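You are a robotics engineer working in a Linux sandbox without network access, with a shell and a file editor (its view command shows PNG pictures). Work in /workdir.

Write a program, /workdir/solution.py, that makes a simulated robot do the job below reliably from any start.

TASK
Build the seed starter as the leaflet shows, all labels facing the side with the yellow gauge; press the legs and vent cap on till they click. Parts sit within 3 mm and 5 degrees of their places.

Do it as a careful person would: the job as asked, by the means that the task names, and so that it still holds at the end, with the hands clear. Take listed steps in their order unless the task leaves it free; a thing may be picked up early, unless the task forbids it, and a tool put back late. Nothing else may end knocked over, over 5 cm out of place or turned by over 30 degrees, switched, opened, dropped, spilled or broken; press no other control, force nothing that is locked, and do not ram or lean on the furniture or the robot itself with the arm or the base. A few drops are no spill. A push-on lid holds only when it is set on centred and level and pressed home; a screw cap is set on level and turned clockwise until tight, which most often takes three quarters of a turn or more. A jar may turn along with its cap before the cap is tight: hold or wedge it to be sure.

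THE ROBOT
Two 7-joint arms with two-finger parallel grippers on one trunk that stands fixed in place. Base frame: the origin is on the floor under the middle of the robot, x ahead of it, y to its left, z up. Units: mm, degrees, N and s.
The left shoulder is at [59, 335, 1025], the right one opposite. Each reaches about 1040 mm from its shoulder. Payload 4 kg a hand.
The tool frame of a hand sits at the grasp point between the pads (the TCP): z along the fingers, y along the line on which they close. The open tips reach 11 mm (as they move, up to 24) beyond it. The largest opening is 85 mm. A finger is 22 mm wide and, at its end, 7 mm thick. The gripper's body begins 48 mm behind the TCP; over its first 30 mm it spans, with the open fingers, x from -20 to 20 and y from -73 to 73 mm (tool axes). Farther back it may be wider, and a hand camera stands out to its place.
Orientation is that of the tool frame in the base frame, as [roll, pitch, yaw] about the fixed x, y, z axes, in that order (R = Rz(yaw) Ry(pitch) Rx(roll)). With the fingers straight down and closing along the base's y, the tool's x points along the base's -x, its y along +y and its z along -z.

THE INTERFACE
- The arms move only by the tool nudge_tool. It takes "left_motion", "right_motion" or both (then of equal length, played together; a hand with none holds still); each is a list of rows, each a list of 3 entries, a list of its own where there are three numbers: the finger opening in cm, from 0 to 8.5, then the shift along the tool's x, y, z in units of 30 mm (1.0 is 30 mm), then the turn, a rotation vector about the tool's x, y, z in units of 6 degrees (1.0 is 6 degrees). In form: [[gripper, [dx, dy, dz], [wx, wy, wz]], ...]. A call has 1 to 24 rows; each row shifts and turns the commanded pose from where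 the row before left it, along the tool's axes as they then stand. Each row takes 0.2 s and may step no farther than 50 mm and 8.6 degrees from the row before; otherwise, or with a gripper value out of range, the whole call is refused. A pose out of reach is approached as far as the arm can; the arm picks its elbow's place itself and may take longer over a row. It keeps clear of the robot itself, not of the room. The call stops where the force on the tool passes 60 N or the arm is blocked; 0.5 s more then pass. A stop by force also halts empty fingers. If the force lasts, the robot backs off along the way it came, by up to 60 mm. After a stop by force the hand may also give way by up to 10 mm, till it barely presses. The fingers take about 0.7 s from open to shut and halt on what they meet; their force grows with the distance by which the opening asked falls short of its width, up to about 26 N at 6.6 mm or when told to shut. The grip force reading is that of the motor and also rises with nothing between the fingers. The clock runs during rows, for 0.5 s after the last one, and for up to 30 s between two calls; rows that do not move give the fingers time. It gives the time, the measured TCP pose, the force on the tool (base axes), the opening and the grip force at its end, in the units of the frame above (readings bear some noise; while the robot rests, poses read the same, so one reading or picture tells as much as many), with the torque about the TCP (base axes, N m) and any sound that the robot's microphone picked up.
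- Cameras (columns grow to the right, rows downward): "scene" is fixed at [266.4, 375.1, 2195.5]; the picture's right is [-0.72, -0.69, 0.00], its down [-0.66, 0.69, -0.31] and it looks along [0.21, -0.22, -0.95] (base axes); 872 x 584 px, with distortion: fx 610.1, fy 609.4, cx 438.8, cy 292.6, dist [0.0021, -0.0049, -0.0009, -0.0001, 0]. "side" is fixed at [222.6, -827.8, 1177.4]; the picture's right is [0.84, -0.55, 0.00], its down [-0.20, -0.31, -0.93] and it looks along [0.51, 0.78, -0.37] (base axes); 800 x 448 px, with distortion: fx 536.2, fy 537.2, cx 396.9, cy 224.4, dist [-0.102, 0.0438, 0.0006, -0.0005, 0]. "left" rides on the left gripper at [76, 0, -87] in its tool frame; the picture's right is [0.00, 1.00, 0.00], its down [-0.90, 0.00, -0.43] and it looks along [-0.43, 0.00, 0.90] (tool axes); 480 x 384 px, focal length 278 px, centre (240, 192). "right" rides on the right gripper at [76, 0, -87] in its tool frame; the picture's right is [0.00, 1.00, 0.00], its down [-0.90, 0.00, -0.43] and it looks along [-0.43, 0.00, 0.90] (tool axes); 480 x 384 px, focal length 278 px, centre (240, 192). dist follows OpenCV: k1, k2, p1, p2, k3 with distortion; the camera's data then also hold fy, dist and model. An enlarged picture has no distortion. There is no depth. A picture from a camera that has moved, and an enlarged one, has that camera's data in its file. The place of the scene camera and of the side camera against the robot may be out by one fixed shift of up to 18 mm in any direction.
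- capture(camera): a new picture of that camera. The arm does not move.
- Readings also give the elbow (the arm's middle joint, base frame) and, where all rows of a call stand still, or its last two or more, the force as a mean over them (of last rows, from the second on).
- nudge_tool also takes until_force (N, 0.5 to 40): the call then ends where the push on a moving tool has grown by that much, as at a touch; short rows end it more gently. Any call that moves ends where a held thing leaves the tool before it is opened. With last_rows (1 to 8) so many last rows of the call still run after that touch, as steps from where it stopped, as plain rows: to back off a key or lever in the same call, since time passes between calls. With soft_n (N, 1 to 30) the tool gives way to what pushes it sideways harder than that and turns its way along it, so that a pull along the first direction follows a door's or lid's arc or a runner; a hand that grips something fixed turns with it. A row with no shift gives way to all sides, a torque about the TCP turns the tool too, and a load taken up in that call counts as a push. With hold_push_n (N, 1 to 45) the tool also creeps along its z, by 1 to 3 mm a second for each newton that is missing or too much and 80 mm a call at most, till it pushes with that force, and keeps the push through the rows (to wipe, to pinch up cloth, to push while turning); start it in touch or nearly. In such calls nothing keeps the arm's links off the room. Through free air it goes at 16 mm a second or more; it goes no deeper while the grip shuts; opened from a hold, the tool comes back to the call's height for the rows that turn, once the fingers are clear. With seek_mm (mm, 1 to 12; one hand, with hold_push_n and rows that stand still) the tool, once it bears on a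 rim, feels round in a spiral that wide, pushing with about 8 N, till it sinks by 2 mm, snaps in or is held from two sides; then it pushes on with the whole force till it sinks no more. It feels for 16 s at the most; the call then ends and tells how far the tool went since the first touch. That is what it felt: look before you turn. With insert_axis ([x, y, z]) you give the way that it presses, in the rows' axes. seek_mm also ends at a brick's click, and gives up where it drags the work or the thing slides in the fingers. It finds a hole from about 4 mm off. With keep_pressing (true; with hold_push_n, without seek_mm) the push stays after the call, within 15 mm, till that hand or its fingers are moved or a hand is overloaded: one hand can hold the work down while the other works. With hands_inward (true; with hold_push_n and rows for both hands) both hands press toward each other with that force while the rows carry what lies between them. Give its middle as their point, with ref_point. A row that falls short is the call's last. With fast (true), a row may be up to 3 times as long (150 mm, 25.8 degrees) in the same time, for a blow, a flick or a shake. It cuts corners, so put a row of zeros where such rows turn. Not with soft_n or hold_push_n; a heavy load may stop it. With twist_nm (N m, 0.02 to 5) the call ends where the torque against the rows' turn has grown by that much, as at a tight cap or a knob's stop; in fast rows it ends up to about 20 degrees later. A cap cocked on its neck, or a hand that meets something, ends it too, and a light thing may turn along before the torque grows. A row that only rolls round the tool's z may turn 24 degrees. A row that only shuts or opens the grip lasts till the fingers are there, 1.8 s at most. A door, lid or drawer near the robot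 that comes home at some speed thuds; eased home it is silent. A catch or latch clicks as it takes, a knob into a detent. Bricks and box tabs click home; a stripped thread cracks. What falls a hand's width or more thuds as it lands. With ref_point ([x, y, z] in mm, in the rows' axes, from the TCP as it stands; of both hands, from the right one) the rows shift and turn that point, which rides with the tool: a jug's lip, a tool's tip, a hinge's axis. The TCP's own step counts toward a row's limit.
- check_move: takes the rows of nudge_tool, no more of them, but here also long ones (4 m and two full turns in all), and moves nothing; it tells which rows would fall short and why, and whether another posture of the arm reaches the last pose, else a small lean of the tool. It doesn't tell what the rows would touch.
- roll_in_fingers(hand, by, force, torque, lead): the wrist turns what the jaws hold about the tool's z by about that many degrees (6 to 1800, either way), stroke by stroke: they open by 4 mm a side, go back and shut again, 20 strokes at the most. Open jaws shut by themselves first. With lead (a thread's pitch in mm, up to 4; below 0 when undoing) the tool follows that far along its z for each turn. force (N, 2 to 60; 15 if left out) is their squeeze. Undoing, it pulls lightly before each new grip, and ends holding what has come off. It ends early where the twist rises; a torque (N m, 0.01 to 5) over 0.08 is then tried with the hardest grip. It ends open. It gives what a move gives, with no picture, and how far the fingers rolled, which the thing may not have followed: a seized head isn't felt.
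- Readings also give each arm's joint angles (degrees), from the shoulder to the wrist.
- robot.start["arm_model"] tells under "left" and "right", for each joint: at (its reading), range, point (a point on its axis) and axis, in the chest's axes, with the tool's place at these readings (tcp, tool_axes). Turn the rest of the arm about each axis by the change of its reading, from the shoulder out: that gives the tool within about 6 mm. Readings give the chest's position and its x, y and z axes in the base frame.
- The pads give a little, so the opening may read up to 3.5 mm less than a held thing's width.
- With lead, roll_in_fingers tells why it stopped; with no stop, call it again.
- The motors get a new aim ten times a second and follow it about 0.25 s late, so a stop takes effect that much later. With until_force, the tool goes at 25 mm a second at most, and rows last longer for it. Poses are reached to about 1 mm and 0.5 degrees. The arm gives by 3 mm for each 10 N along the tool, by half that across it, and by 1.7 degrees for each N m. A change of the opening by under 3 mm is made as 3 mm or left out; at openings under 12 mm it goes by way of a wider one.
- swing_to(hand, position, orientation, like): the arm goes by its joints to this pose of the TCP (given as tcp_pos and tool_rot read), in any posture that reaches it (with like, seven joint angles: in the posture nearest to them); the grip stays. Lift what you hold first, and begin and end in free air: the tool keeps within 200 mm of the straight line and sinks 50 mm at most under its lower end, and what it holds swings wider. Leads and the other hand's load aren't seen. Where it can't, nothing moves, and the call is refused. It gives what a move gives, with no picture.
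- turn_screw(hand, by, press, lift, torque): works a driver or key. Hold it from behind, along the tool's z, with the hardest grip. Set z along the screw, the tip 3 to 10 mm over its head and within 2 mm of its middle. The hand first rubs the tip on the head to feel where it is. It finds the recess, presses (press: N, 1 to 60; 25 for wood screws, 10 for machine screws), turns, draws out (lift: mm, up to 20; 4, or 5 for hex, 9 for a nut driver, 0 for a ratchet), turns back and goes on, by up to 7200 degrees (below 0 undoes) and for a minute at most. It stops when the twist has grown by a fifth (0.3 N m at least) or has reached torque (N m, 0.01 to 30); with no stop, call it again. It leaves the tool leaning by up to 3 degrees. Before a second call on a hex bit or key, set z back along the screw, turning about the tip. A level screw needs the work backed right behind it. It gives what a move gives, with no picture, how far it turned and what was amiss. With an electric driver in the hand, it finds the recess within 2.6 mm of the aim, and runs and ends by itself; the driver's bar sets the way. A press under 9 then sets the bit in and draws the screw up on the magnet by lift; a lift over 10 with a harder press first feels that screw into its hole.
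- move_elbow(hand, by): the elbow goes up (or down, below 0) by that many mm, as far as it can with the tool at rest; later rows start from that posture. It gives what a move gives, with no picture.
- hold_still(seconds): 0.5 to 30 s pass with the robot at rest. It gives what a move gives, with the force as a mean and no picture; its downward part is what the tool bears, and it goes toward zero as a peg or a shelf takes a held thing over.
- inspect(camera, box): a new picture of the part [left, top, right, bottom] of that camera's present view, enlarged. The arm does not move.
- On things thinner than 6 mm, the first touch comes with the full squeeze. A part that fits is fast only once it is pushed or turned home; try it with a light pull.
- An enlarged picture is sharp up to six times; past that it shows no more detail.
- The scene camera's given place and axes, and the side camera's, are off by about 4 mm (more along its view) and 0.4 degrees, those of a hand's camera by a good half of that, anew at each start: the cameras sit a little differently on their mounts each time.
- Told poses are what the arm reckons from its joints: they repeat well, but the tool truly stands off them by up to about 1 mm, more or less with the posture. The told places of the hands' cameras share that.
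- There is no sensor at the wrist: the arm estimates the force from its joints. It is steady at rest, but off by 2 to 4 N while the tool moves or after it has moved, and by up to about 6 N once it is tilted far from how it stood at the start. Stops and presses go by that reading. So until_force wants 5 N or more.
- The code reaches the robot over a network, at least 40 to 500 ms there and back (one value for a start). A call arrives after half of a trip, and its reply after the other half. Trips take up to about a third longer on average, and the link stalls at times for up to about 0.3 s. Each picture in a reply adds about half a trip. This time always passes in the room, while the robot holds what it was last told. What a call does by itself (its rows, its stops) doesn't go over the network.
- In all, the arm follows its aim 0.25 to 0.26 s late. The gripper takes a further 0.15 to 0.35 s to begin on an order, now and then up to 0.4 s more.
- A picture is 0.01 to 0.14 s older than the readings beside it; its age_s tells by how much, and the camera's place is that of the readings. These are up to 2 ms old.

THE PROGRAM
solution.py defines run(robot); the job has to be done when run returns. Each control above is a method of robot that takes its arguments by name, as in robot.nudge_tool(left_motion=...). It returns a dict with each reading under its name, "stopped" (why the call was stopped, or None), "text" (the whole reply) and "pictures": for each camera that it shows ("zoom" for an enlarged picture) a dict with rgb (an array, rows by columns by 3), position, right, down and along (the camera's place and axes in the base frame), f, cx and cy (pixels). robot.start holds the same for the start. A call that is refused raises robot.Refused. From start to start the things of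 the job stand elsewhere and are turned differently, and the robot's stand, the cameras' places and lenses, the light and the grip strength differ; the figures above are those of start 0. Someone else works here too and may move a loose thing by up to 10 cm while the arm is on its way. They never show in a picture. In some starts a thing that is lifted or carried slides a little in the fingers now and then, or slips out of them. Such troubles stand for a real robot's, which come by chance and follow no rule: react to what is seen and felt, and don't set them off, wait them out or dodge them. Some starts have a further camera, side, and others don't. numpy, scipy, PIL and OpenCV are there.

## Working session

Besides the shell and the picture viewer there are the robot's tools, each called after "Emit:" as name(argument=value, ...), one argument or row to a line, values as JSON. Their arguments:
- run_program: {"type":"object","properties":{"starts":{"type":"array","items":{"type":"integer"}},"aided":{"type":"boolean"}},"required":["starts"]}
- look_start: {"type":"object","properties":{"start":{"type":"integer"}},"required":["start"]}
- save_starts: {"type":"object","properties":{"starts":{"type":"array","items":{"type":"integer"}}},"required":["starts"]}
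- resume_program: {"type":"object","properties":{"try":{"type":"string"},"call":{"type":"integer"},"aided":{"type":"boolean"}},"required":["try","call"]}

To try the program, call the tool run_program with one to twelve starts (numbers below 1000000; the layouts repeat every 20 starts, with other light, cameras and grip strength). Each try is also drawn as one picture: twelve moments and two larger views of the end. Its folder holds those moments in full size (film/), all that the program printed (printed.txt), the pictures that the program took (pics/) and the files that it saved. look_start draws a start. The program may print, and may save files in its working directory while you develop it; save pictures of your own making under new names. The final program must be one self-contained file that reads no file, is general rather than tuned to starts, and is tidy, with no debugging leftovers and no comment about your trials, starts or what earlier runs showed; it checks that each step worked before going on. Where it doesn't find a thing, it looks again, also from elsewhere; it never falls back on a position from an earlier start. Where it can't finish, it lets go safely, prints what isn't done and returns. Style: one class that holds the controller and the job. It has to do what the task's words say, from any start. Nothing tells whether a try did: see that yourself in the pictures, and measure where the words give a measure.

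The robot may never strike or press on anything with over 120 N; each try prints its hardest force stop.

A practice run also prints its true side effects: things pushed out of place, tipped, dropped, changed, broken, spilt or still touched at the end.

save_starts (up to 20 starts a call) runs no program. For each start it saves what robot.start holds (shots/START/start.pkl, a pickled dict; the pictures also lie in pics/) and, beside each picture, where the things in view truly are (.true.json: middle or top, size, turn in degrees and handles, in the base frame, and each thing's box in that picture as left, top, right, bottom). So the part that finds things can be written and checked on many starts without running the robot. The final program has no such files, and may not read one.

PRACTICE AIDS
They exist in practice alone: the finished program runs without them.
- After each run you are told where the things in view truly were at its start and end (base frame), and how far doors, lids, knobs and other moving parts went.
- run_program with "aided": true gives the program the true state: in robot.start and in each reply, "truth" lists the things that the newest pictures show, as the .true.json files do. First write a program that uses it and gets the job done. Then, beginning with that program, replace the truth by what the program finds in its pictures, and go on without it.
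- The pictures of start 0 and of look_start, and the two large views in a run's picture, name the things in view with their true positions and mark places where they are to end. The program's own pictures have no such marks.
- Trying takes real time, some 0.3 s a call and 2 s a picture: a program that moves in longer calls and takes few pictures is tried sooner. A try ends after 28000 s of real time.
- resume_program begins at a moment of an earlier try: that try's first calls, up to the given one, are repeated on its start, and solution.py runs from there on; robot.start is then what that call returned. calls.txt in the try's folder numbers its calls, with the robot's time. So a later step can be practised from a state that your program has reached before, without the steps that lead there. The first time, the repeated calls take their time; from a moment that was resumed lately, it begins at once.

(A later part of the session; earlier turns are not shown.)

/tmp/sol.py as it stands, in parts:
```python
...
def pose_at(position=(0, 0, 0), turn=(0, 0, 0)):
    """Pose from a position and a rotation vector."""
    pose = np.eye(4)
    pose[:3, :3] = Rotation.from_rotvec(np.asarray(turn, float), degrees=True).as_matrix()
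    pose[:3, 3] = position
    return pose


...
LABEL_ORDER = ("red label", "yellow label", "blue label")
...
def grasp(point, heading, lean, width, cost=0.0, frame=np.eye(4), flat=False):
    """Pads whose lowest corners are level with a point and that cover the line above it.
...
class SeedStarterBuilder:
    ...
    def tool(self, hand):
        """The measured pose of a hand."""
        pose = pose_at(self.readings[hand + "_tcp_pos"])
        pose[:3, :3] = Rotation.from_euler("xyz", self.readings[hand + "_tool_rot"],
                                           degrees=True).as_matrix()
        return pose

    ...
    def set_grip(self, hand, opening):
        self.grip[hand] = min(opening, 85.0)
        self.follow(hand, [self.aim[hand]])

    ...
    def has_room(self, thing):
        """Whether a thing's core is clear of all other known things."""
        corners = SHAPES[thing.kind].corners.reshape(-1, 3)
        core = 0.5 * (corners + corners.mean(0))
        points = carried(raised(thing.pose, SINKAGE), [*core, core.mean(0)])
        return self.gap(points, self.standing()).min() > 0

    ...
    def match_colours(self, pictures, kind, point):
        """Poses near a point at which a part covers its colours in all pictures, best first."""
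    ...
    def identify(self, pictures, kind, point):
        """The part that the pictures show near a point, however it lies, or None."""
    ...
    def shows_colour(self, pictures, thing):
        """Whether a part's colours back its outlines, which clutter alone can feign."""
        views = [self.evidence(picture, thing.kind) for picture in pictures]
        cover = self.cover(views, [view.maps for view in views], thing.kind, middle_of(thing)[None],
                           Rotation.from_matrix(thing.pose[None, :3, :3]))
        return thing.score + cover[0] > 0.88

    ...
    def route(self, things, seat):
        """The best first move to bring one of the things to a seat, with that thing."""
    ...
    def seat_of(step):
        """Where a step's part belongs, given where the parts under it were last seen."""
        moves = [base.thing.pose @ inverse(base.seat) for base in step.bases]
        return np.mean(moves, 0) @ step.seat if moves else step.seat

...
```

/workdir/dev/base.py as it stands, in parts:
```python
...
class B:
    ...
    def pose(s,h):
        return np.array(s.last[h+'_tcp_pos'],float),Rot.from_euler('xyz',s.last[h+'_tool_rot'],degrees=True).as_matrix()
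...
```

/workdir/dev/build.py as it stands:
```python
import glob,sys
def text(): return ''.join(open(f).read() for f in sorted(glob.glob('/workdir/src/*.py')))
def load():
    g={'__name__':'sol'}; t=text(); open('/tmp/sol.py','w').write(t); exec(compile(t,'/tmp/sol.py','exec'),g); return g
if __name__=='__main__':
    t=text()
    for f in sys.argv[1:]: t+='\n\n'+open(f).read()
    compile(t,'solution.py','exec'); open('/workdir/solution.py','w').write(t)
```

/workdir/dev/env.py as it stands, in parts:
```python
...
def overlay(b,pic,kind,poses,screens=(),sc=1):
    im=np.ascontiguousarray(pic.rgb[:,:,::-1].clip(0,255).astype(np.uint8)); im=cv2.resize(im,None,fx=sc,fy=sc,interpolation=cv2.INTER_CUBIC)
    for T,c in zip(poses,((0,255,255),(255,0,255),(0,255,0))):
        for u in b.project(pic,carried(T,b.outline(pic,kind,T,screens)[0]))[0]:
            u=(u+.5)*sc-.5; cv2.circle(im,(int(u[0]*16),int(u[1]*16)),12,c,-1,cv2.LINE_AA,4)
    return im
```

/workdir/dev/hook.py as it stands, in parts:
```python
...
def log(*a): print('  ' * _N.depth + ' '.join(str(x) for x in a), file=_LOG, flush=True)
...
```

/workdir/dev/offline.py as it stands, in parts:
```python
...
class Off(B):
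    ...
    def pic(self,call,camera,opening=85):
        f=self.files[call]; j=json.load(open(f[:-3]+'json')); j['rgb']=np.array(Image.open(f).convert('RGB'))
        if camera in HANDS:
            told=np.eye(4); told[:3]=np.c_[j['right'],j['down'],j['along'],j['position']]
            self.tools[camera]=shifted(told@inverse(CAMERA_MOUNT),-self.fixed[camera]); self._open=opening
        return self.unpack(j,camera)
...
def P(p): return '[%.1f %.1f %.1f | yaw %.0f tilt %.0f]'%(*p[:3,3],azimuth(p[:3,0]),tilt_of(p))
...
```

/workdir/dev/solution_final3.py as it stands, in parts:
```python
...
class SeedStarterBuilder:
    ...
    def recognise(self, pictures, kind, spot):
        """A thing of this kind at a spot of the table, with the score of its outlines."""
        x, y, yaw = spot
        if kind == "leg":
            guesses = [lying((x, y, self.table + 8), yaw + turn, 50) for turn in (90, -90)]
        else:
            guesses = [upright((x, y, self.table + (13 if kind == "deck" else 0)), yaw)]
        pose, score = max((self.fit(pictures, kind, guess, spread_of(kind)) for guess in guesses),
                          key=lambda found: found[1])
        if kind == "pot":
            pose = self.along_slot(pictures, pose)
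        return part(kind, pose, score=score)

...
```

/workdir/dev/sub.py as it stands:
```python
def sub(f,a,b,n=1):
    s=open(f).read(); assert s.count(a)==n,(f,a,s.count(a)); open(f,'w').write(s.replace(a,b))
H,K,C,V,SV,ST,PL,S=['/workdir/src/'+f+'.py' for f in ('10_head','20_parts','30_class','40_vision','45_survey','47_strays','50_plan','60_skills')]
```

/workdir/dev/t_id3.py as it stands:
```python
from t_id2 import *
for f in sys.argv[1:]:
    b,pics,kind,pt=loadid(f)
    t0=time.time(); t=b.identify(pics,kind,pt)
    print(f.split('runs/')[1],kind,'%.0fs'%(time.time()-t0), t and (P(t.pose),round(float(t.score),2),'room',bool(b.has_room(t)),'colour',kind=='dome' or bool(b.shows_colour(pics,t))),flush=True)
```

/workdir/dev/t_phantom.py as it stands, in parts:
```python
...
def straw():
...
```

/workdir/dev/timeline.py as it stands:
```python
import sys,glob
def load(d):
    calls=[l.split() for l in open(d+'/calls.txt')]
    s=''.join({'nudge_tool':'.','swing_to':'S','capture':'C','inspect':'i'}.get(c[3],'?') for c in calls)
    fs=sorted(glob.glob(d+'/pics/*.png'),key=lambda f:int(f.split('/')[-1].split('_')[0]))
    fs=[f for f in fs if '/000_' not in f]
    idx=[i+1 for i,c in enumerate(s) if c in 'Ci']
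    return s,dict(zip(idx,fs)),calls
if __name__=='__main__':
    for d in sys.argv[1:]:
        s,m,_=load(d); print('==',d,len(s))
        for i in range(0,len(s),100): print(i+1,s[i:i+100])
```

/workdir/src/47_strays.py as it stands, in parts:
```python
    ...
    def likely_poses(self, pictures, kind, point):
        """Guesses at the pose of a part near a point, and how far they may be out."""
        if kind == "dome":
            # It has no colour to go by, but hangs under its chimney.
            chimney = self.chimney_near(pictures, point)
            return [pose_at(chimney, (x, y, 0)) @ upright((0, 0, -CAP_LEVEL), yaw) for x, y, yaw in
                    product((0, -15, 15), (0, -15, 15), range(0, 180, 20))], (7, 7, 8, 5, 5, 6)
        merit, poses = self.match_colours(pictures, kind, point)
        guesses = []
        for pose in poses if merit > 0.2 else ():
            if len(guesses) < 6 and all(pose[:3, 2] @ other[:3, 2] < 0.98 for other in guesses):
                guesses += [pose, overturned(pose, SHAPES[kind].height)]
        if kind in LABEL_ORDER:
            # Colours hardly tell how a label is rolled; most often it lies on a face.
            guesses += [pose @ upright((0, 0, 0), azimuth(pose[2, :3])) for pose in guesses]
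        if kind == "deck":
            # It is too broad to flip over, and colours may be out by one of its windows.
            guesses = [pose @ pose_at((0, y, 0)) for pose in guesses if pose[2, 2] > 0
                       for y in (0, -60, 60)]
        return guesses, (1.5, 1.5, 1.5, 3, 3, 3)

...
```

```bash
cd /workdir; cat /tmp/reg0.txt /tmp/reg1.txt | sort | sed 's/_start/_/; s/.pkl//; s/| yaw [-0-9.]* //' | tr -d "'()" | sed 's/  */ /g' | cut -c1-170
```

```text
039_0/id188 leg 1s merit 0.53 OLD [665.4 -5.9 744.6 tilt 0.2], 0.84 NEW [665.4 -5.9 744.6] tilt 0, 0.84, room, True, colour, True
039_0/id301 deck 3s merit 1.33 OLD [801.2 -172.2 771.7 tilt 14.1], 0.9 NEW [ 801.2 -172.2 771.7] tilt 14, 0.9, room, True, colour, True
039_0/id407 pot 1s merit 0.61 OLD [576.8 145.6 740.2 tilt 0.8], 0.7 NEW [576.7 145.1 741.1] tilt 1, 0.63, room, True, colour, True
039_0/id471 pot 2s merit 0.68 OLD [679.0 18.8 745.5 tilt 1.5], 0.91 NEW [678.7 18.2 745.4] tilt 2, 0.91, room, True, colour, True
039_0/id697 cap 2s merit 1.18 OLD [672.3 43.5 875.5 tilt 0.6], 0.99 NEW [672.3 43.4 875.5] tilt 0, 0.99, room, True, colour, True
039_1/id236 deck 2s merit 1.05 OLD [762.1 -256.3 752.4 tilt 5.5], 0.77 NEW [ 762. -256.4 751.8] tilt 6, 0.9, room, True, colour, True
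039_1/id295 pot 2s merit 0.60 OLD [610.0 152.9 740.9 tilt 0.5], 0.94 NEW [610. 152.9 740.9] tilt 1, 0.93, room, True, colour, True
039_1/id595 cap 1s merit 0.02 OLD None NEW None
039_1/id613 cap 1s merit 0.12 OLD None NEW None
039_1/id622 cap 1s merit 0.06 OLD None NEW None
039_12/id234 deck 2s merit 1.23 OLD None NEW [787.6 -42.2 764.5] tilt 12, 0.78, room, False, colour, True
039_12/id249 deck 2s merit 1.36 OLD [787.5 -42.8 764.8 tilt 12.5], np.float640.76 NEW [787.5 -42.8 764.8] tilt 12, 0.76, room, False, colour, True
039_12/id256 deck 2s merit 1.32 OLD [789.6 16.4 779.0 tilt 12.2], 0.6 NEW [786.9 -42.2 766.2] tilt 12, 0.82, room, True, colour, True
039_12/id603 cap 1s merit 0.00 OLD None NEW None
039_12/id617 cap 1s merit 0.00 OLD None NEW None
039_12/id721 cap 1s merit 1.05 OLD [583.6 342.6 740.2 tilt 3.4], 0.91 NEW [583.5 342.7 740.3] tilt 3, 0.91, room, True, colour, True
039_13/id1016 yellow label 2s merit 0.53 OLD [750.8 69.8 802.7 tilt 2.4], 1.0 NEW [750.8 69.8 802.7] tilt 2, 1.0, room, True, colour, True
039_13/id106 leg 2s merit 1.02 OLD [538.1 -98.9 749.3 tilt 88.2], 0.98 NEW [538.1 -98.9 749.3] tilt 88, 0.98, room, True, colour, True
039_13/id271 deck 2s merit 1.00 OLD [771.9 -162.0 771.8 tilt 172.4], 0.86 NEW [ 771.1 -160.6 761. ] tilt 9, 0.82, room, True, colour, True
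039_13/id467 yellow label 2s merit 1.56 OLD None NEW [ 627.8 -149.1 767.5] tilt 90, 0.72, room, True, colour, True
039_13/id478 yellow label 1s merit 1.59 OLD None NEW [ 627.6 -148.3 767.7] tilt 90, 0.97, room, True, colour, True
039_13/id510 yellow label 1s merit 1.54 OLD None NEW [ 628. -148.6 767. ] tilt 90, 0.96, room, True, colour, True
039_13/id762 yellow label 1s merit 1.52 OLD [629.6 -229.4 767.0 tilt 89.2], 0.7 NEW [ 627.6 -148.1 767.9] tilt 91, 0.84, room, True, colour, True
039_13/id839 yellow label 2s merit 0.59 OLD [752.8 70.2 802.2 tilt 1.1], 0.97 NEW [752.7 70.2 802.1] tilt 1, 0.97, room, True, colour, True
039_13/id897 yellow label 2s merit 0.52 OLD [751.6 69.2 803.7 tilt 2.5], 0.94 NEW [751.7 69.2 803.7] tilt 2, 0.94, room, True, colour, True
039_13/id957 yellow label 2s merit 0.51 OLD [751.7 68.6 803.4 tilt 2.3], 1.0 NEW [751.7 68.6 803.5] tilt 2, 1.0, room, True, colour, True
039_15/id259 deck 2s merit 1.24 OLD [719.6 52.5 792.6 tilt 0.8], 0.79 NEW [719.6 52.5 792.6] tilt 1, 0.79, room, True, colour, True
039_15/id341 pot 2s merit 0.82 OLD [729.5 239.4 759.0 tilt 85.1], 0.84 NEW [729.5 239.3 759. ] tilt 85, 0.84, room, True, colour, True
039_15/id711 cap 2s merit 1.14 OLD [665.8 69.1 872.8 tilt 0.6], 0.88 NEW [665.8 69. 874.8] tilt 0, 0.89, room, True, colour, True
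039_18/id240 leg 1s merit 1.12 OLD [559.8 99.4 751.6 tilt 90.2], 1.0 NEW [559.8 99.4 751.6] tilt 90, 1.0, room, True, colour, True
039_18/id301 deck 2s merit 1.24 OLD [599.2 7.8 794.2 tilt 13.5], 0.65 NEW [596.8 -50.2 779.7] tilt 14, 0.83, room, True, colour, True
039_18/id330 deck 2s merit 1.00 OLD [565.9 8.0 774.8 tilt 15.3], 0.76 NEW [565.9 8. 774.7] tilt 15, 0.76, room, True, colour, True
039_18/id373 pot 1s merit 0.78 OLD [730.7 56.6 758.7 tilt 85.3], 0.9 NEW [730.8 58.2 759.2] tilt 85, 0.75, room, True, colour, True
039_18/id390 pot 2s merit 0.64 OLD [792.0 26.3 740.3 tilt 0.3], 0.81 NEW [791.9 26.3 740.4] tilt 0, 0.92, room, True, colour, True
039_18/id476 pot 2s merit 0.52 OLD [402.7 401.9 740.6 tilt 1.0], 0.84 NEW [401.4 402. 740.4] tilt 2, 0.78, room, True, colour, True
039_18/id495 pot 1s merit 0.56 OLD [398.5 384.3 741.6 tilt 0.4], 0.79 NEW [398.4 384.3 741.6] tilt 0, 0.8, room, True, colour, True
039_18/id797 cap 1s merit 0.02 OLD None NEW None
039_18/id808 cap 1s merit 0.05 OLD None NEW None
039_18/id818 cap 1s merit 0.09 OLD None NEW None
039_2/id226 deck 3s merit 0.98 OLD [605.9 -51.0 764.7 tilt 10.0], 0.84 NEW [605.9 -51. 764.7] tilt 10, 0.84, room, True, colour, True
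039_2/id319 pot 2s merit 0.88 OLD [533.5 61.9 785.4 tilt 51.1], 0.89 NEW [533.5 61.9 785.4] tilt 51, 0.89, room, True, colour, True
039_2/id476 blue label 2s merit 1.52 OLD [507.2 81.9 806.2 tilt 90.0], 0.99 NEW [507.1 81.9 806.2] tilt 90, 1.0, room, True, colour, True
039_5/id233 deck 2s merit 1.10 OLD [565.0 -272.1 767.8 tilt 1.6], 0.92 NEW [ 565. -272.1 767.8] tilt 2, 0.92, room, True, colour, True
039_5/id302 pot 2s merit 0.75 OLD [490.9 137.2 765.7 tilt 86.4], 0.87 NEW [491. 137.2 765.8] tilt 86, 0.87, room, True, colour, True
039_9/id351 pot 2s merit 0.84 OLD [480.3 38.1 785.5 tilt 53.5], 0.89 NEW [480.3 38.1 785.6] tilt 54, 0.81, room, True, colour, True
039_9/id510 yellow label 1s merit 0.20 OLD None NEW [ 533.4 -214.8 739.6] tilt 1, 1.0, room, True, colour, True
039_9/id528 yellow label 1s merit -0.01 OLD None NEW None
039_9/id535 yellow label 1s merit 0.03 OLD None NEW None
039_9/id591 yellow label 1s merit 0.30 OLD [534.4 -214.7 739.8 tilt 0.9], 1.0 NEW [ 534.4 -214.7 739.8] tilt 1, 1.0, room, True, colour, True
039_9/id774 cap 2s merit 1.18 OLD [559.8 104.5 872.6 tilt 0.9], 0.79 NEW [559.8 104.5 872.6] tilt 1, 0.79, room, True, colour, True
040_11/id267 deck 3s merit 1.30 OLD [620.5 -24.2 775.7 tilt 12.5], 0.85 NEW [620.5 -24.2 775.6] tilt 13, 0.85, room, False, colour, True
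040_11/id435 red label 2s merit 1.20 OLD [579.4 -191.1 741.9 tilt 90.8], np.float640.99 NEW [ 579.4 -191.1 742. ] tilt 91, 0.99, room, True, colour, True
040_11/id531 red label 1s merit 0.41 OLD [545.7 -260.9 745.6 tilt 0.5], 0.88 NEW [ 545.7 -260.8 745.6] tilt 0, 0.87, room, True, colour, True
040_13/id403 red label 2s merit 1.24 OLD [645.9 -190.8 776.4 tilt 114.6], 0.99 NEW [ 645.9 -190.8 776.4] tilt 115, 0.98, room, True, colour, True
040_13/id556 blue label 1s merit 0.61 OLD [651.8 -280.6 775.2 tilt 89.7], 0.99 NEW [ 651.8 -280.6 775.3] tilt 90, 0.99, room, True, colour, True
040_14/id287 deck 3s merit 1.39 OLD [679.3 -124.6 770.7 tilt 0.6], 0.81 NEW [ 679.3 -124.6 770.7] tilt 1, 0.82, room, True, colour, True
040_14/id396 pot 2s merit 0.87 OLD [605.6 104.0 753.7 tilt 40.8], 0.81 NEW [605.6 104. 753.7] tilt 41, 0.81, room, True, colour, True
040_14/id440 pot 1s merit 0.50 OLD [865.0 80.4 740.3 tilt 0.1], 0.9 NEW [865. 80.4 740.3] tilt 0, 0.9, room, True, colour, True
040_14/id485 pot 2s merit 0.49 OLD [590.7 339.2 741.2 tilt 0.1], 0.74 NEW [590.7 339.2 741.1] tilt 0, 0.86, room, True, colour, True
040_14/id505 pot 1s merit 0.50 OLD [615.7 353.7 740.5 tilt 0.4], 0.86 NEW [615.7 353.8 740.5] tilt 0, 0.85, room, True, colour, True
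040_14/id552 red label 2s merit 1.28 OLD [653.3 -350.4 741.4 tilt 90.1], 1.0 NEW [ 653.3 -350.4 741.3] tilt 90, 1.0, room, True, colour, True
040_14/id685 blue label 1s merit 1.52 OLD [692.8 -471.8 740.9 tilt 70.4], 0.97 NEW [ 692.8 -471.7 741. ] tilt 71, 0.96, room, True, colour, True
040_14/id73 leg 1s merit 1.12 OLD [467.4 -217.0 747.2 tilt 89.8], 0.99 NEW [ 467.4 -216.8 747.5] tilt 90, 0.99, room, True, colour, True
040_16/id227 deck 2s merit 1.26 OLD [826.2 -340.0 752.6 tilt 5.8], 0.81 NEW [ 826.2 -340.1 752.5] tilt 6, 0.81, room, True, colour, True
040_16/id400 red label 2s merit 1.20 OLD [651.1 -139.3 773.7 tilt 103.4], 1.0 NEW [ 651.1 -139.3 773.6] tilt 103, 1.0, room, True, colour, True
040_17/id371 red label 2s merit 1.29 OLD [467.6 -218.4 742.7 tilt 90.6], 0.98 NEW [ 467.6 -218.4 742.6] tilt 91, 0.98, room, True, colour, True
040_17/id518 blue label 2s merit 1.54 OLD [543.8 -307.9 744.6 tilt 90.4], 0.98 NEW [ 543.8 -308. 744.5] tilt 90, 0.98, room, True, colour, True
040_4/id105 leg 2s merit 0.82 OLD [421.9 45.3 747.1 tilt 89.4], 0.99 NEW [421.9 45.2 747.1] tilt 89, 0.99, room, True, colour, True
040_4/id266 deck 2s merit 1.29 OLD [615.8 80.6 777.3 tilt 11.8], 0.8 NEW [615.8 80.6 777.3] tilt 12, 0.79, room, True, colour, True
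040_4/id439 red label 2s merit 1.47 OLD [510.7 -125.8 758.0 tilt 90.1], 1.0 NEW [ 510.7 -125.8 757.8] tilt 90, 1.0, room, True, colour, True
040_4/id572 blue label 1s merit 1.60 OLD [556.8 -245.8 742.5 tilt 90.3], 0.99 NEW [ 556.9 -245.8 742.6] tilt 90, 0.99, room, True, colour, True
040_5/id107 leg 1s merit 1.06 OLD [428.1 -416.3 748.6 tilt 90.4], 0.98 NEW [ 428.1 -416.3 748.6] tilt 90, 0.99, room, True, colour, True
040_5/id317 pot 1s merit 0.60 OLD [432.0 180.1 740.6 tilt 0.2], 0.89 NEW [432. 180.1 740.6] tilt 0, 0.78, room, True, colour, True
040_5/id428 red label 2s merit 1.43 OLD [448.3 -235.2 742.6 tilt 90.2], 0.99 NEW [ 448.3 -235.2 742.6] tilt 90, 0.99, room, True, colour, True
040_5/id584 blue label 1s merit 1.62 OLD [510.1 -344.3 742.6 tilt 90.1], 1.0 NEW [ 510.1 -344.3 742.6] tilt 90, 1.0, room, True, colour, True
040_8/id410 red label 2s merit 1.16 OLD [585.7 -167.9 741.8 tilt 69.5], 1.0 NEW [ 585.7 -167.9 741.8] tilt 69, 1.0, room, True, colour, True
040_8/id540 blue label 1s merit 1.58 OLD [531.4 -270.6 742.5 tilt 90.0], 1.0 NEW [ 531.4 -270.6 742.6] tilt 90, 1.0, room, True, colour, True
043_11/id157 leg 1s merit 1.11 OLD [628.0 83.9 752.7 tilt 89.3], 0.98 NEW [628. 83.9 752.6] tilt 89, 0.98, room, True, colour, True
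043_11/id197 leg 2s merit 0.46 OLD [582.3 -1.2 745.7 tilt 0.1], 0.84 NEW [582.3 -1.2 745.7] tilt 0, 0.85, room, True, colour, True
043_11/id240 leg 1s merit 0.97 OLD [470.5 -34.6 770.1 tilt 122.6], 0.98 NEW [470.5 -34.5 770.1] tilt 123, 0.98, room, True, colour, True
043_11/id303 deck 3s merit 1.34 OLD [617.9 -22.5 765.7 tilt 9.3], 0.86 NEW [617.9 -22.5 765.7] tilt 9, 0.86, room, True, colour, True
043_11/id473 red label 1s merit 1.04 OLD [567.8 -211.8 741.2 tilt 89.6], np.float640.93 NEW [ 567.8 -211.8 741.2] tilt 90, 0.93, room, True, colour, True
043_11/id499 red label 2s merit 1.18 OLD [656.6 -133.5 765.5 tilt 106.3], 0.99 NEW [ 656.6 -133.5 765.4] tilt 106, 0.99, room, True, colour, True
043_11/id593 red label 1s merit 0.44 OLD [545.0 -260.2 745.6 tilt 1.6], 0.9 NEW [ 545. -260.2 745.6] tilt 2, 0.9, room, True, colour, True
043_13/id407 red label 1s merit 1.17 OLD [661.5 -194.1 742.5 tilt 90.1], 0.92 NEW [ 661.5 -194.1 742.3] tilt 90, 0.95, room, True, colour, True
043_13/id541 blue label 1s merit 1.41 OLD [729.8 -285.2 742.3 tilt 68.7], 0.94 NEW [ 729.8 -285.2 742.4] tilt 69, 0.95, room, True, colour, True
043_16/id234 deck 2s merit 1.25 OLD [826.1 -340.4 752.3 tilt 5.8], 0.82 NEW [ 826.1 -340.3 752.2] tilt 6, 0.82, room, True, colour, True
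043_16/id317 pot 2s merit 0.51 OLD [554.7 287.7 740.5 tilt 0.5], 0.77 NEW [554.4 286.9 740. ] tilt 1, 0.89, room, True, colour, True
043_16/id426 red label 2s merit 1.22 OLD [656.3 -140.7 771.6 tilt 102.2], 1.0 NEW [ 656.3 -140.8 771.6] tilt 102, 1.0, room, True, colour, True
043_16/id458 red label 2s merit 1.17 OLD [699.0 -153.9 740.9 tilt 90.4], 0.99 NEW [ 699. -153.9 740.9] tilt 90, 0.99, room, True, colour, True
043_19/id233 deck 2s merit 1.23 OLD [726.5 32.9 772.7 tilt 13.6], 0.74 NEW [726.5 32.9 772.7] tilt 14, 0.75, room, False, colour, True
043_19/id277 pot 1s merit 0.55 OLD [666.3 388.7 740.8 tilt 0.4], 0.79 NEW [666.3 388.7 740.7] tilt 0, 0.94, room, True, colour, True
043_19/id423 red label 2s merit 1.33 OLD [567.4 -130.1 741.1 tilt 89.8], 1.0 NEW [ 567.4 -130. 741. ] tilt 90, 1.0, room, True, colour, True
043_19/id447 red label 1s merit 1.28 OLD [531.4 249.9 741.0 tilt 90.3], 1.0 NEW [531.4 249.9 740.8] tilt 90, 1.0, room, True, colour, True
043_19/id474 red label 2s merit 1.31 OLD [529.3 230.0 741.4 tilt 90.2], 0.99 NEW [529.3 230. 741.3] tilt 90, 0.99, room, True, colour, True
043_19/id608 blue label 1s merit 1.45 OLD [674.8 -266.3 768.4 tilt 90.3], 1.0 NEW [ 674.8 -266.3 768.4] tilt 90, 0.99, room, True, colour, True
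043_2/id379 red label 1s merit 1.10 OLD [442.2 -96.5 774.0 tilt 103.6], 1.0 NEW [442.2 -96.5 774. ] tilt 104, 1.0, room, True, colour, True
043_3/id103 leg 1s merit 0.17 OLD None NEW None
043_3/id120 leg 1s merit 0.00 OLD None NEW None
043_3/id131 leg 1s merit 0.01 OLD None NEW None
043_3/id333 leg 1s merit 0.21 OLD [543.7 61.8 790.6 tilt 179.8], 0.98 NEW [543.5 61.8 750.5] tilt 0, 0.8, room, True, colour, True
043_3/id433 deck 2s merit 1.34 OLD [759.5 -267.3 752.8 tilt 0.3], 0.78 NEW [ 759.5 -267.2 752.8] tilt 0, 0.77, room, True, colour, True
043_3/id580 pot 2s merit 0.43 OLD [838.7 131.3 740.0 tilt 0.4], 0.93 NEW [838.8 131.2 740. ] tilt 0, 0.92, room, True, colour, True
043_3/id618 red label 2s merit 1.24 OLD [601.0 -175.0 772.2 tilt 100.9], 0.99 NEW [ 601. -175. 772.2] tilt 101, 0.99, room, True, colour, True
043_6/id101 leg 2s merit 1.12 OLD [623.7 29.3 750.7 tilt 88.8], 1.0 NEW [623.6 29.3 751.5] tilt 90, 1.0, room, True, colour, True
043_6/id279 deck 2s merit 1.30 OLD None NEW [656.3 -0.4 784.1] tilt 17, 0.84, room, True, colour, True
043_6/id311 deck 3s merit 1.25 OLD [614.9 69.2 782.7 tilt 0.4], 0.74 NEW [614.9 69.3 782.8] tilt 0, 0.72, room, True, colour, True
043_6/id458 red label 2s merit 1.21 OLD [567.6 -137.1 741.7 tilt 90.6], 0.98 NEW [ 567.7 -137.1 741.7] tilt 91, 0.98, room, True, colour, True
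043_6/id71 leg 1s merit 1.04 OLD [459.0 92.5 751.4 tilt 91.3], 0.96 NEW [459. 92.5 751.2] tilt 91, 0.97, room, True, colour, True
043_8/id408 red label 2s merit 1.12 OLD [523.0 -177.2 768.1 tilt 90.1], 0.88 NEW [ 523. -177.2 768.1] tilt 90, 0.88, room, True, colour, True
043_8/id572 blue label 1s merit 0.64 OLD [508.3 -240.7 774.6 tilt 90.2], 0.94 NEW [ 508.3 -240.7 774.6] tilt 90, 0.94, room, True, colour, True
043_8/id599 blue label 2s merit 1.59 OLD [626.1 -136.3 742.0 tilt 89.8], 0.98 NEW [ 626.1 -136.3 742. ] tilt 90, 0.98, room, True, colour, True
043_8/id624 blue label 2s merit 1.54 OLD [626.2 -136.2 742.2 tilt 90.2], 0.99 NEW [ 626.2 -136.2 742.2] tilt 90, 0.99, room, True, colour, True
043_8/id649 blue label 2s merit 1.59 OLD [626.1 -136.2 742.7 tilt 90.2], 0.99 NEW [ 626.1 -136.2 742.7] tilt 90, 0.99, room, True, colour, True
043_8/id676 blue label 2s merit 1.58 OLD [626.2 -136.0 742.7 tilt 90.1], 1.0 NEW [ 626.2 -136. 742.7] tilt 90, 1.0, room, True, colour, True
```

```bash
cd /workdir; python - <<'E'
import sys; sys.path.insert(0,'dev')
from sub import *
sub(ST,'''        for pose in poses if merit > 0.2 else ():''','''        for pose in poses if merit > 0.15 else ():''')
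sub(ST,'''        if kind == "deck":
            # It is too broad''','''        if kind == "leg":
            # Its pin shows so little that colours may be out by the pin's length.
            guesses += [pose @ pose_at((0, 0, z)) for pose in guesses for z in (-10, 10)]
        if kind == "deck":
            # It is too broad''')
E
cd dev; sed -n '30,$p' t_phantom.py; python t_id3.py /workdir/runs/043_start3/id333.pkl /workdir/runs/043_start3/id103.pkl /workdir/runs/043_start11/id{157,197,240}.pkl /workdir/runs/040_start{14/id73,4/id105,5/id107}.pkl
cat > t_straw.py <<'E'
from t_phantom import *
for name,b,pics,kind,pt in straw():
    m=b.match_colours(pics,kind,pt)[0]; t=b.identify(pics,kind,pt)
    print(name,round(m,2),t and (P(t.pose),round(t.score,2),b.shows_colour(pics,t),b.has_room(t)))
E
python t_straw.py
cd ..; cat > dev/t_95c.py <<'E'
import sys; sys.path.insert(0,'/workdir/dev')
from offline import *
b=Off('runs/044_start95',95); vars(b).update(pickle.load(open('/tmp/s95.pkl','rb')))
k='red label'
pics=[b.pic(c,'right') for c in (525,527,530)]
t=b.identify(pics,k,np.array([605,-112,750.])); b.things.append(t); print(P(t.pose),t.pose[:3,:3].round(2))
plan,_=b.route([t],b.seat_of(b.steps[14])); print(plan and (plan.cost,plan.hand,plan.aside,plan.grasp.lean,plan.grasp.width,plan.taker and plan.taker.cost, plan.seat is not None and P(plan.seat)))
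E
python dev/t_95c.py
```

```text
if __name__=='__main__':
    for gen in (real,):
        for name,b,pics,kind,pt in gen():
            if kind=='dome' or (gen is real and kind!='leg' and sys.argv[1:]==['leg']): continue
            merit,_=b.match_colours(pics,kind,pt); t=b.identify(pics,kind,pt)
            out='%s %s at %s merit %.2f'%(name,kind,pt.round(),merit)
            if t:
                views=[b.evidence(p,kind) for p in pics]
                c=b.cover(views,[v.maps for v in views],kind,middle_of(t)[None],Rotation.from_matrix(t.pose[None,:3,:3]))[0]
                out+=' score %.2f cover %.2f z %.0f'%(t.score,c,middle_of(t)[2])
            print(out,flush=True)
043_start3/id333.pkl leg 2s ('[543.7  61.8 790.6] z-axis [-0. -0. -1.] x-axis [ 0.73  0.68 -0.  ]', 0.98, 'room', True, 'colour', True)
043_start3/id103.pkl leg 2s ('[543.   61.8 792.1] z-axis [ 0.  0. -1.] x-axis [-1.    0.07 -0.  ]', 0.99, 'room', True, 'colour', True)
043_start11/id157.pkl leg 2s ('[628.   83.9 752.6] z-axis [-0.5  -0.87  0.01] x-axis [-0.32  0.17 -0.93]', 0.98, 'room', True, 'colour', True)
043_start11/id197.pkl leg 2s ('[582.3  -1.2 745.7] z-axis [-0.  0.  1.] x-axis [-0.42 -0.91  0.  ]', 0.85, 'room', True, 'colour', True)
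043_start11/id240.pkl leg 2s ('[470.5 -34.5 770.1] z-axis [ 0.64  0.55 -0.54] x-axis [ 0.72 -0.19  0.67]', 0.98, 'room', True, 'colour', True)
040_start14/id73.pkl leg 2s ('[ 467.4 -216.8  747.5] z-axis [0.99 0.14 0.  ] x-axis [ 0.03 -0.23 -0.97]', 0.99, 'room', True, 'colour', True)
040_start4/id105.pkl leg 2s ('[421.9  45.2 747.1] z-axis [ 0.88 -0.48  0.01] x-axis [-0.19 -0.37 -0.91]', 0.99, 'room', True, 'colour', True)
040_start5/id107.pkl leg 2s ('[ 428.1 -416.3  748.6] z-axis [ 0.85 -0.53 -0.01] x-axis [-0.24 -0.38 -0.89]', 0.99, 'room', True, 'colour', True)
straw71 0.64 ('[534.0 -526.0 746.2 | yaw 117.2 tilt 90.2]', np.float64(0.87), np.True_, np.True_)
straw81 0.34 ('[649.8 -729.1 748.2 | yaw -71.7 tilt 75.8]', 0.51, np.False_, np.True_)
straw104 0.03 None
straw111 0.29 None
straw118 0.19 None
straw141 0.02 None
straw148 0.05 ('[620.3 -797.6 797.3 | yaw 155.9 tilt 134.3]', 0.54, np.False_, np.True_)
[603.4 -151.5 746.6 | yaw 180 tilt 78] [[-1.    0.01  0.01]
 [ 0.01 -0.2   0.98]
 [ 0.02  0.98  0.2 ]]
(np.float64(6.931278465781507), 'left', True, 45, 2.2, None, '[644.2 -261.3 745.5 | yaw -0 tilt 0]')
```

```bash
cd /workdir/dev; python - <<'E'
from t_phantom import *
name,b,pics,kind,pt=next(straw()); t=b.identify(pics,kind,pt)
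cv2.imwrite('/tmp/straw.png',np.hstack([overlay(b,p,kind,[t.pose]) for p in pics]))
E
```

```text
(no output)
```

View /tmp/straw.png

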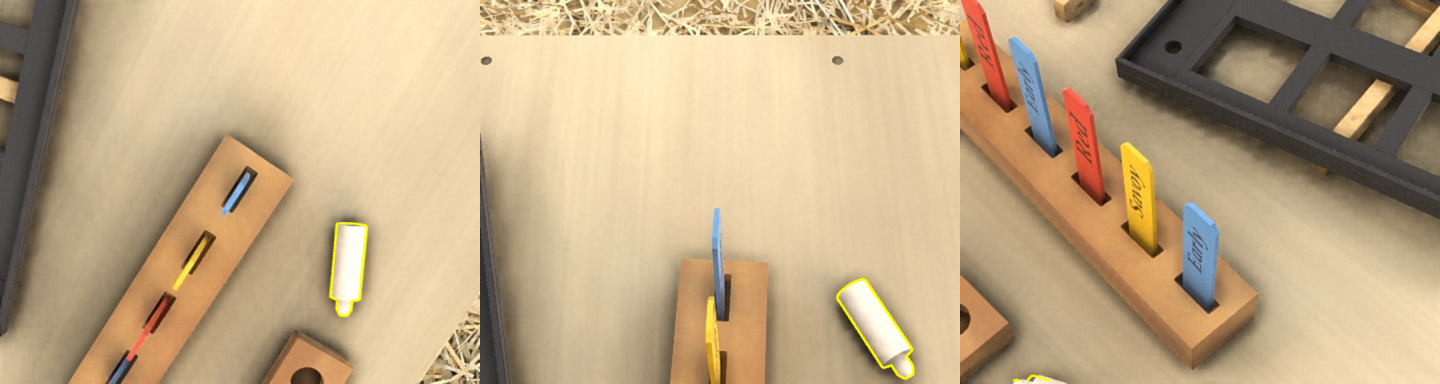

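```bash
cd /workdir; cat > dev/x_drop3.py <<'E'
# drops labels (and one leg) part-way through a carry
_D = Record(todo=None, carrying=False)
_carry = _B.carry
def _carry2(self, hand, goal):
    if _D.todo is None:
        seed = int(abs(sum(self.robot.start['left_tcp_pos'])) * 10) + 7; rng = np.random.default_rng(seed)
        _D.todo = {k: [int(rng.integers(2)), rng.uniform(*r)] for k, r in zip(rng.permutation(LABEL_ORDER), ((0.0, 0.15), (0.2, 0.7), (0.7, 1.0)))}
        log('INJECT', _D.todo)
    load = self.load[hand]; kind = load.thing.kind
    far = np.linalg.norm((goal - self.aim[hand])[:2, 3]) > 100
    if far and kind in _D.todo:
        _D.todo[kind][0] -= 1
        if _D.todo[kind][0] < 0: _D.carrying = _D.todo.pop(kind)[1]
    return _carry(self, hand, goal)
_B.carry = _carry2
_follow = _B.follow
def _follow2(self, hand, poses, **k):
    if not _D.carrying: return _follow(self, hand, poses, **k)
    share, _D.carrying = _D.carrying, False
    way = np.cumsum([0] + [np.linalg.norm((a - b)[:2, 3]) for a, b in zip(poses, poses[1:])])
    n = int(np.searchsorted(way, share * way[-1])) + 1
    if not _follow(self, hand, poses[:n]): return False
    load = self.load[hand]
    log('DROPPED', load.thing.kind, '%.2f' % share, P(self.tool(hand) @ load.hold), '@%d' % _N.calls)
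    self.grip[hand] = max(load.width + 6, 12)
    _follow(self, hand, poses[n:n + 4] or [self.aim[hand]]); self.set_grip(hand, 0)
    return False
_B.follow = _follow2
E
python dev/build.py dev/hook.py dev/x_drop3.py; awk 'length>100' src/*.py
```

```text
(no output)
```

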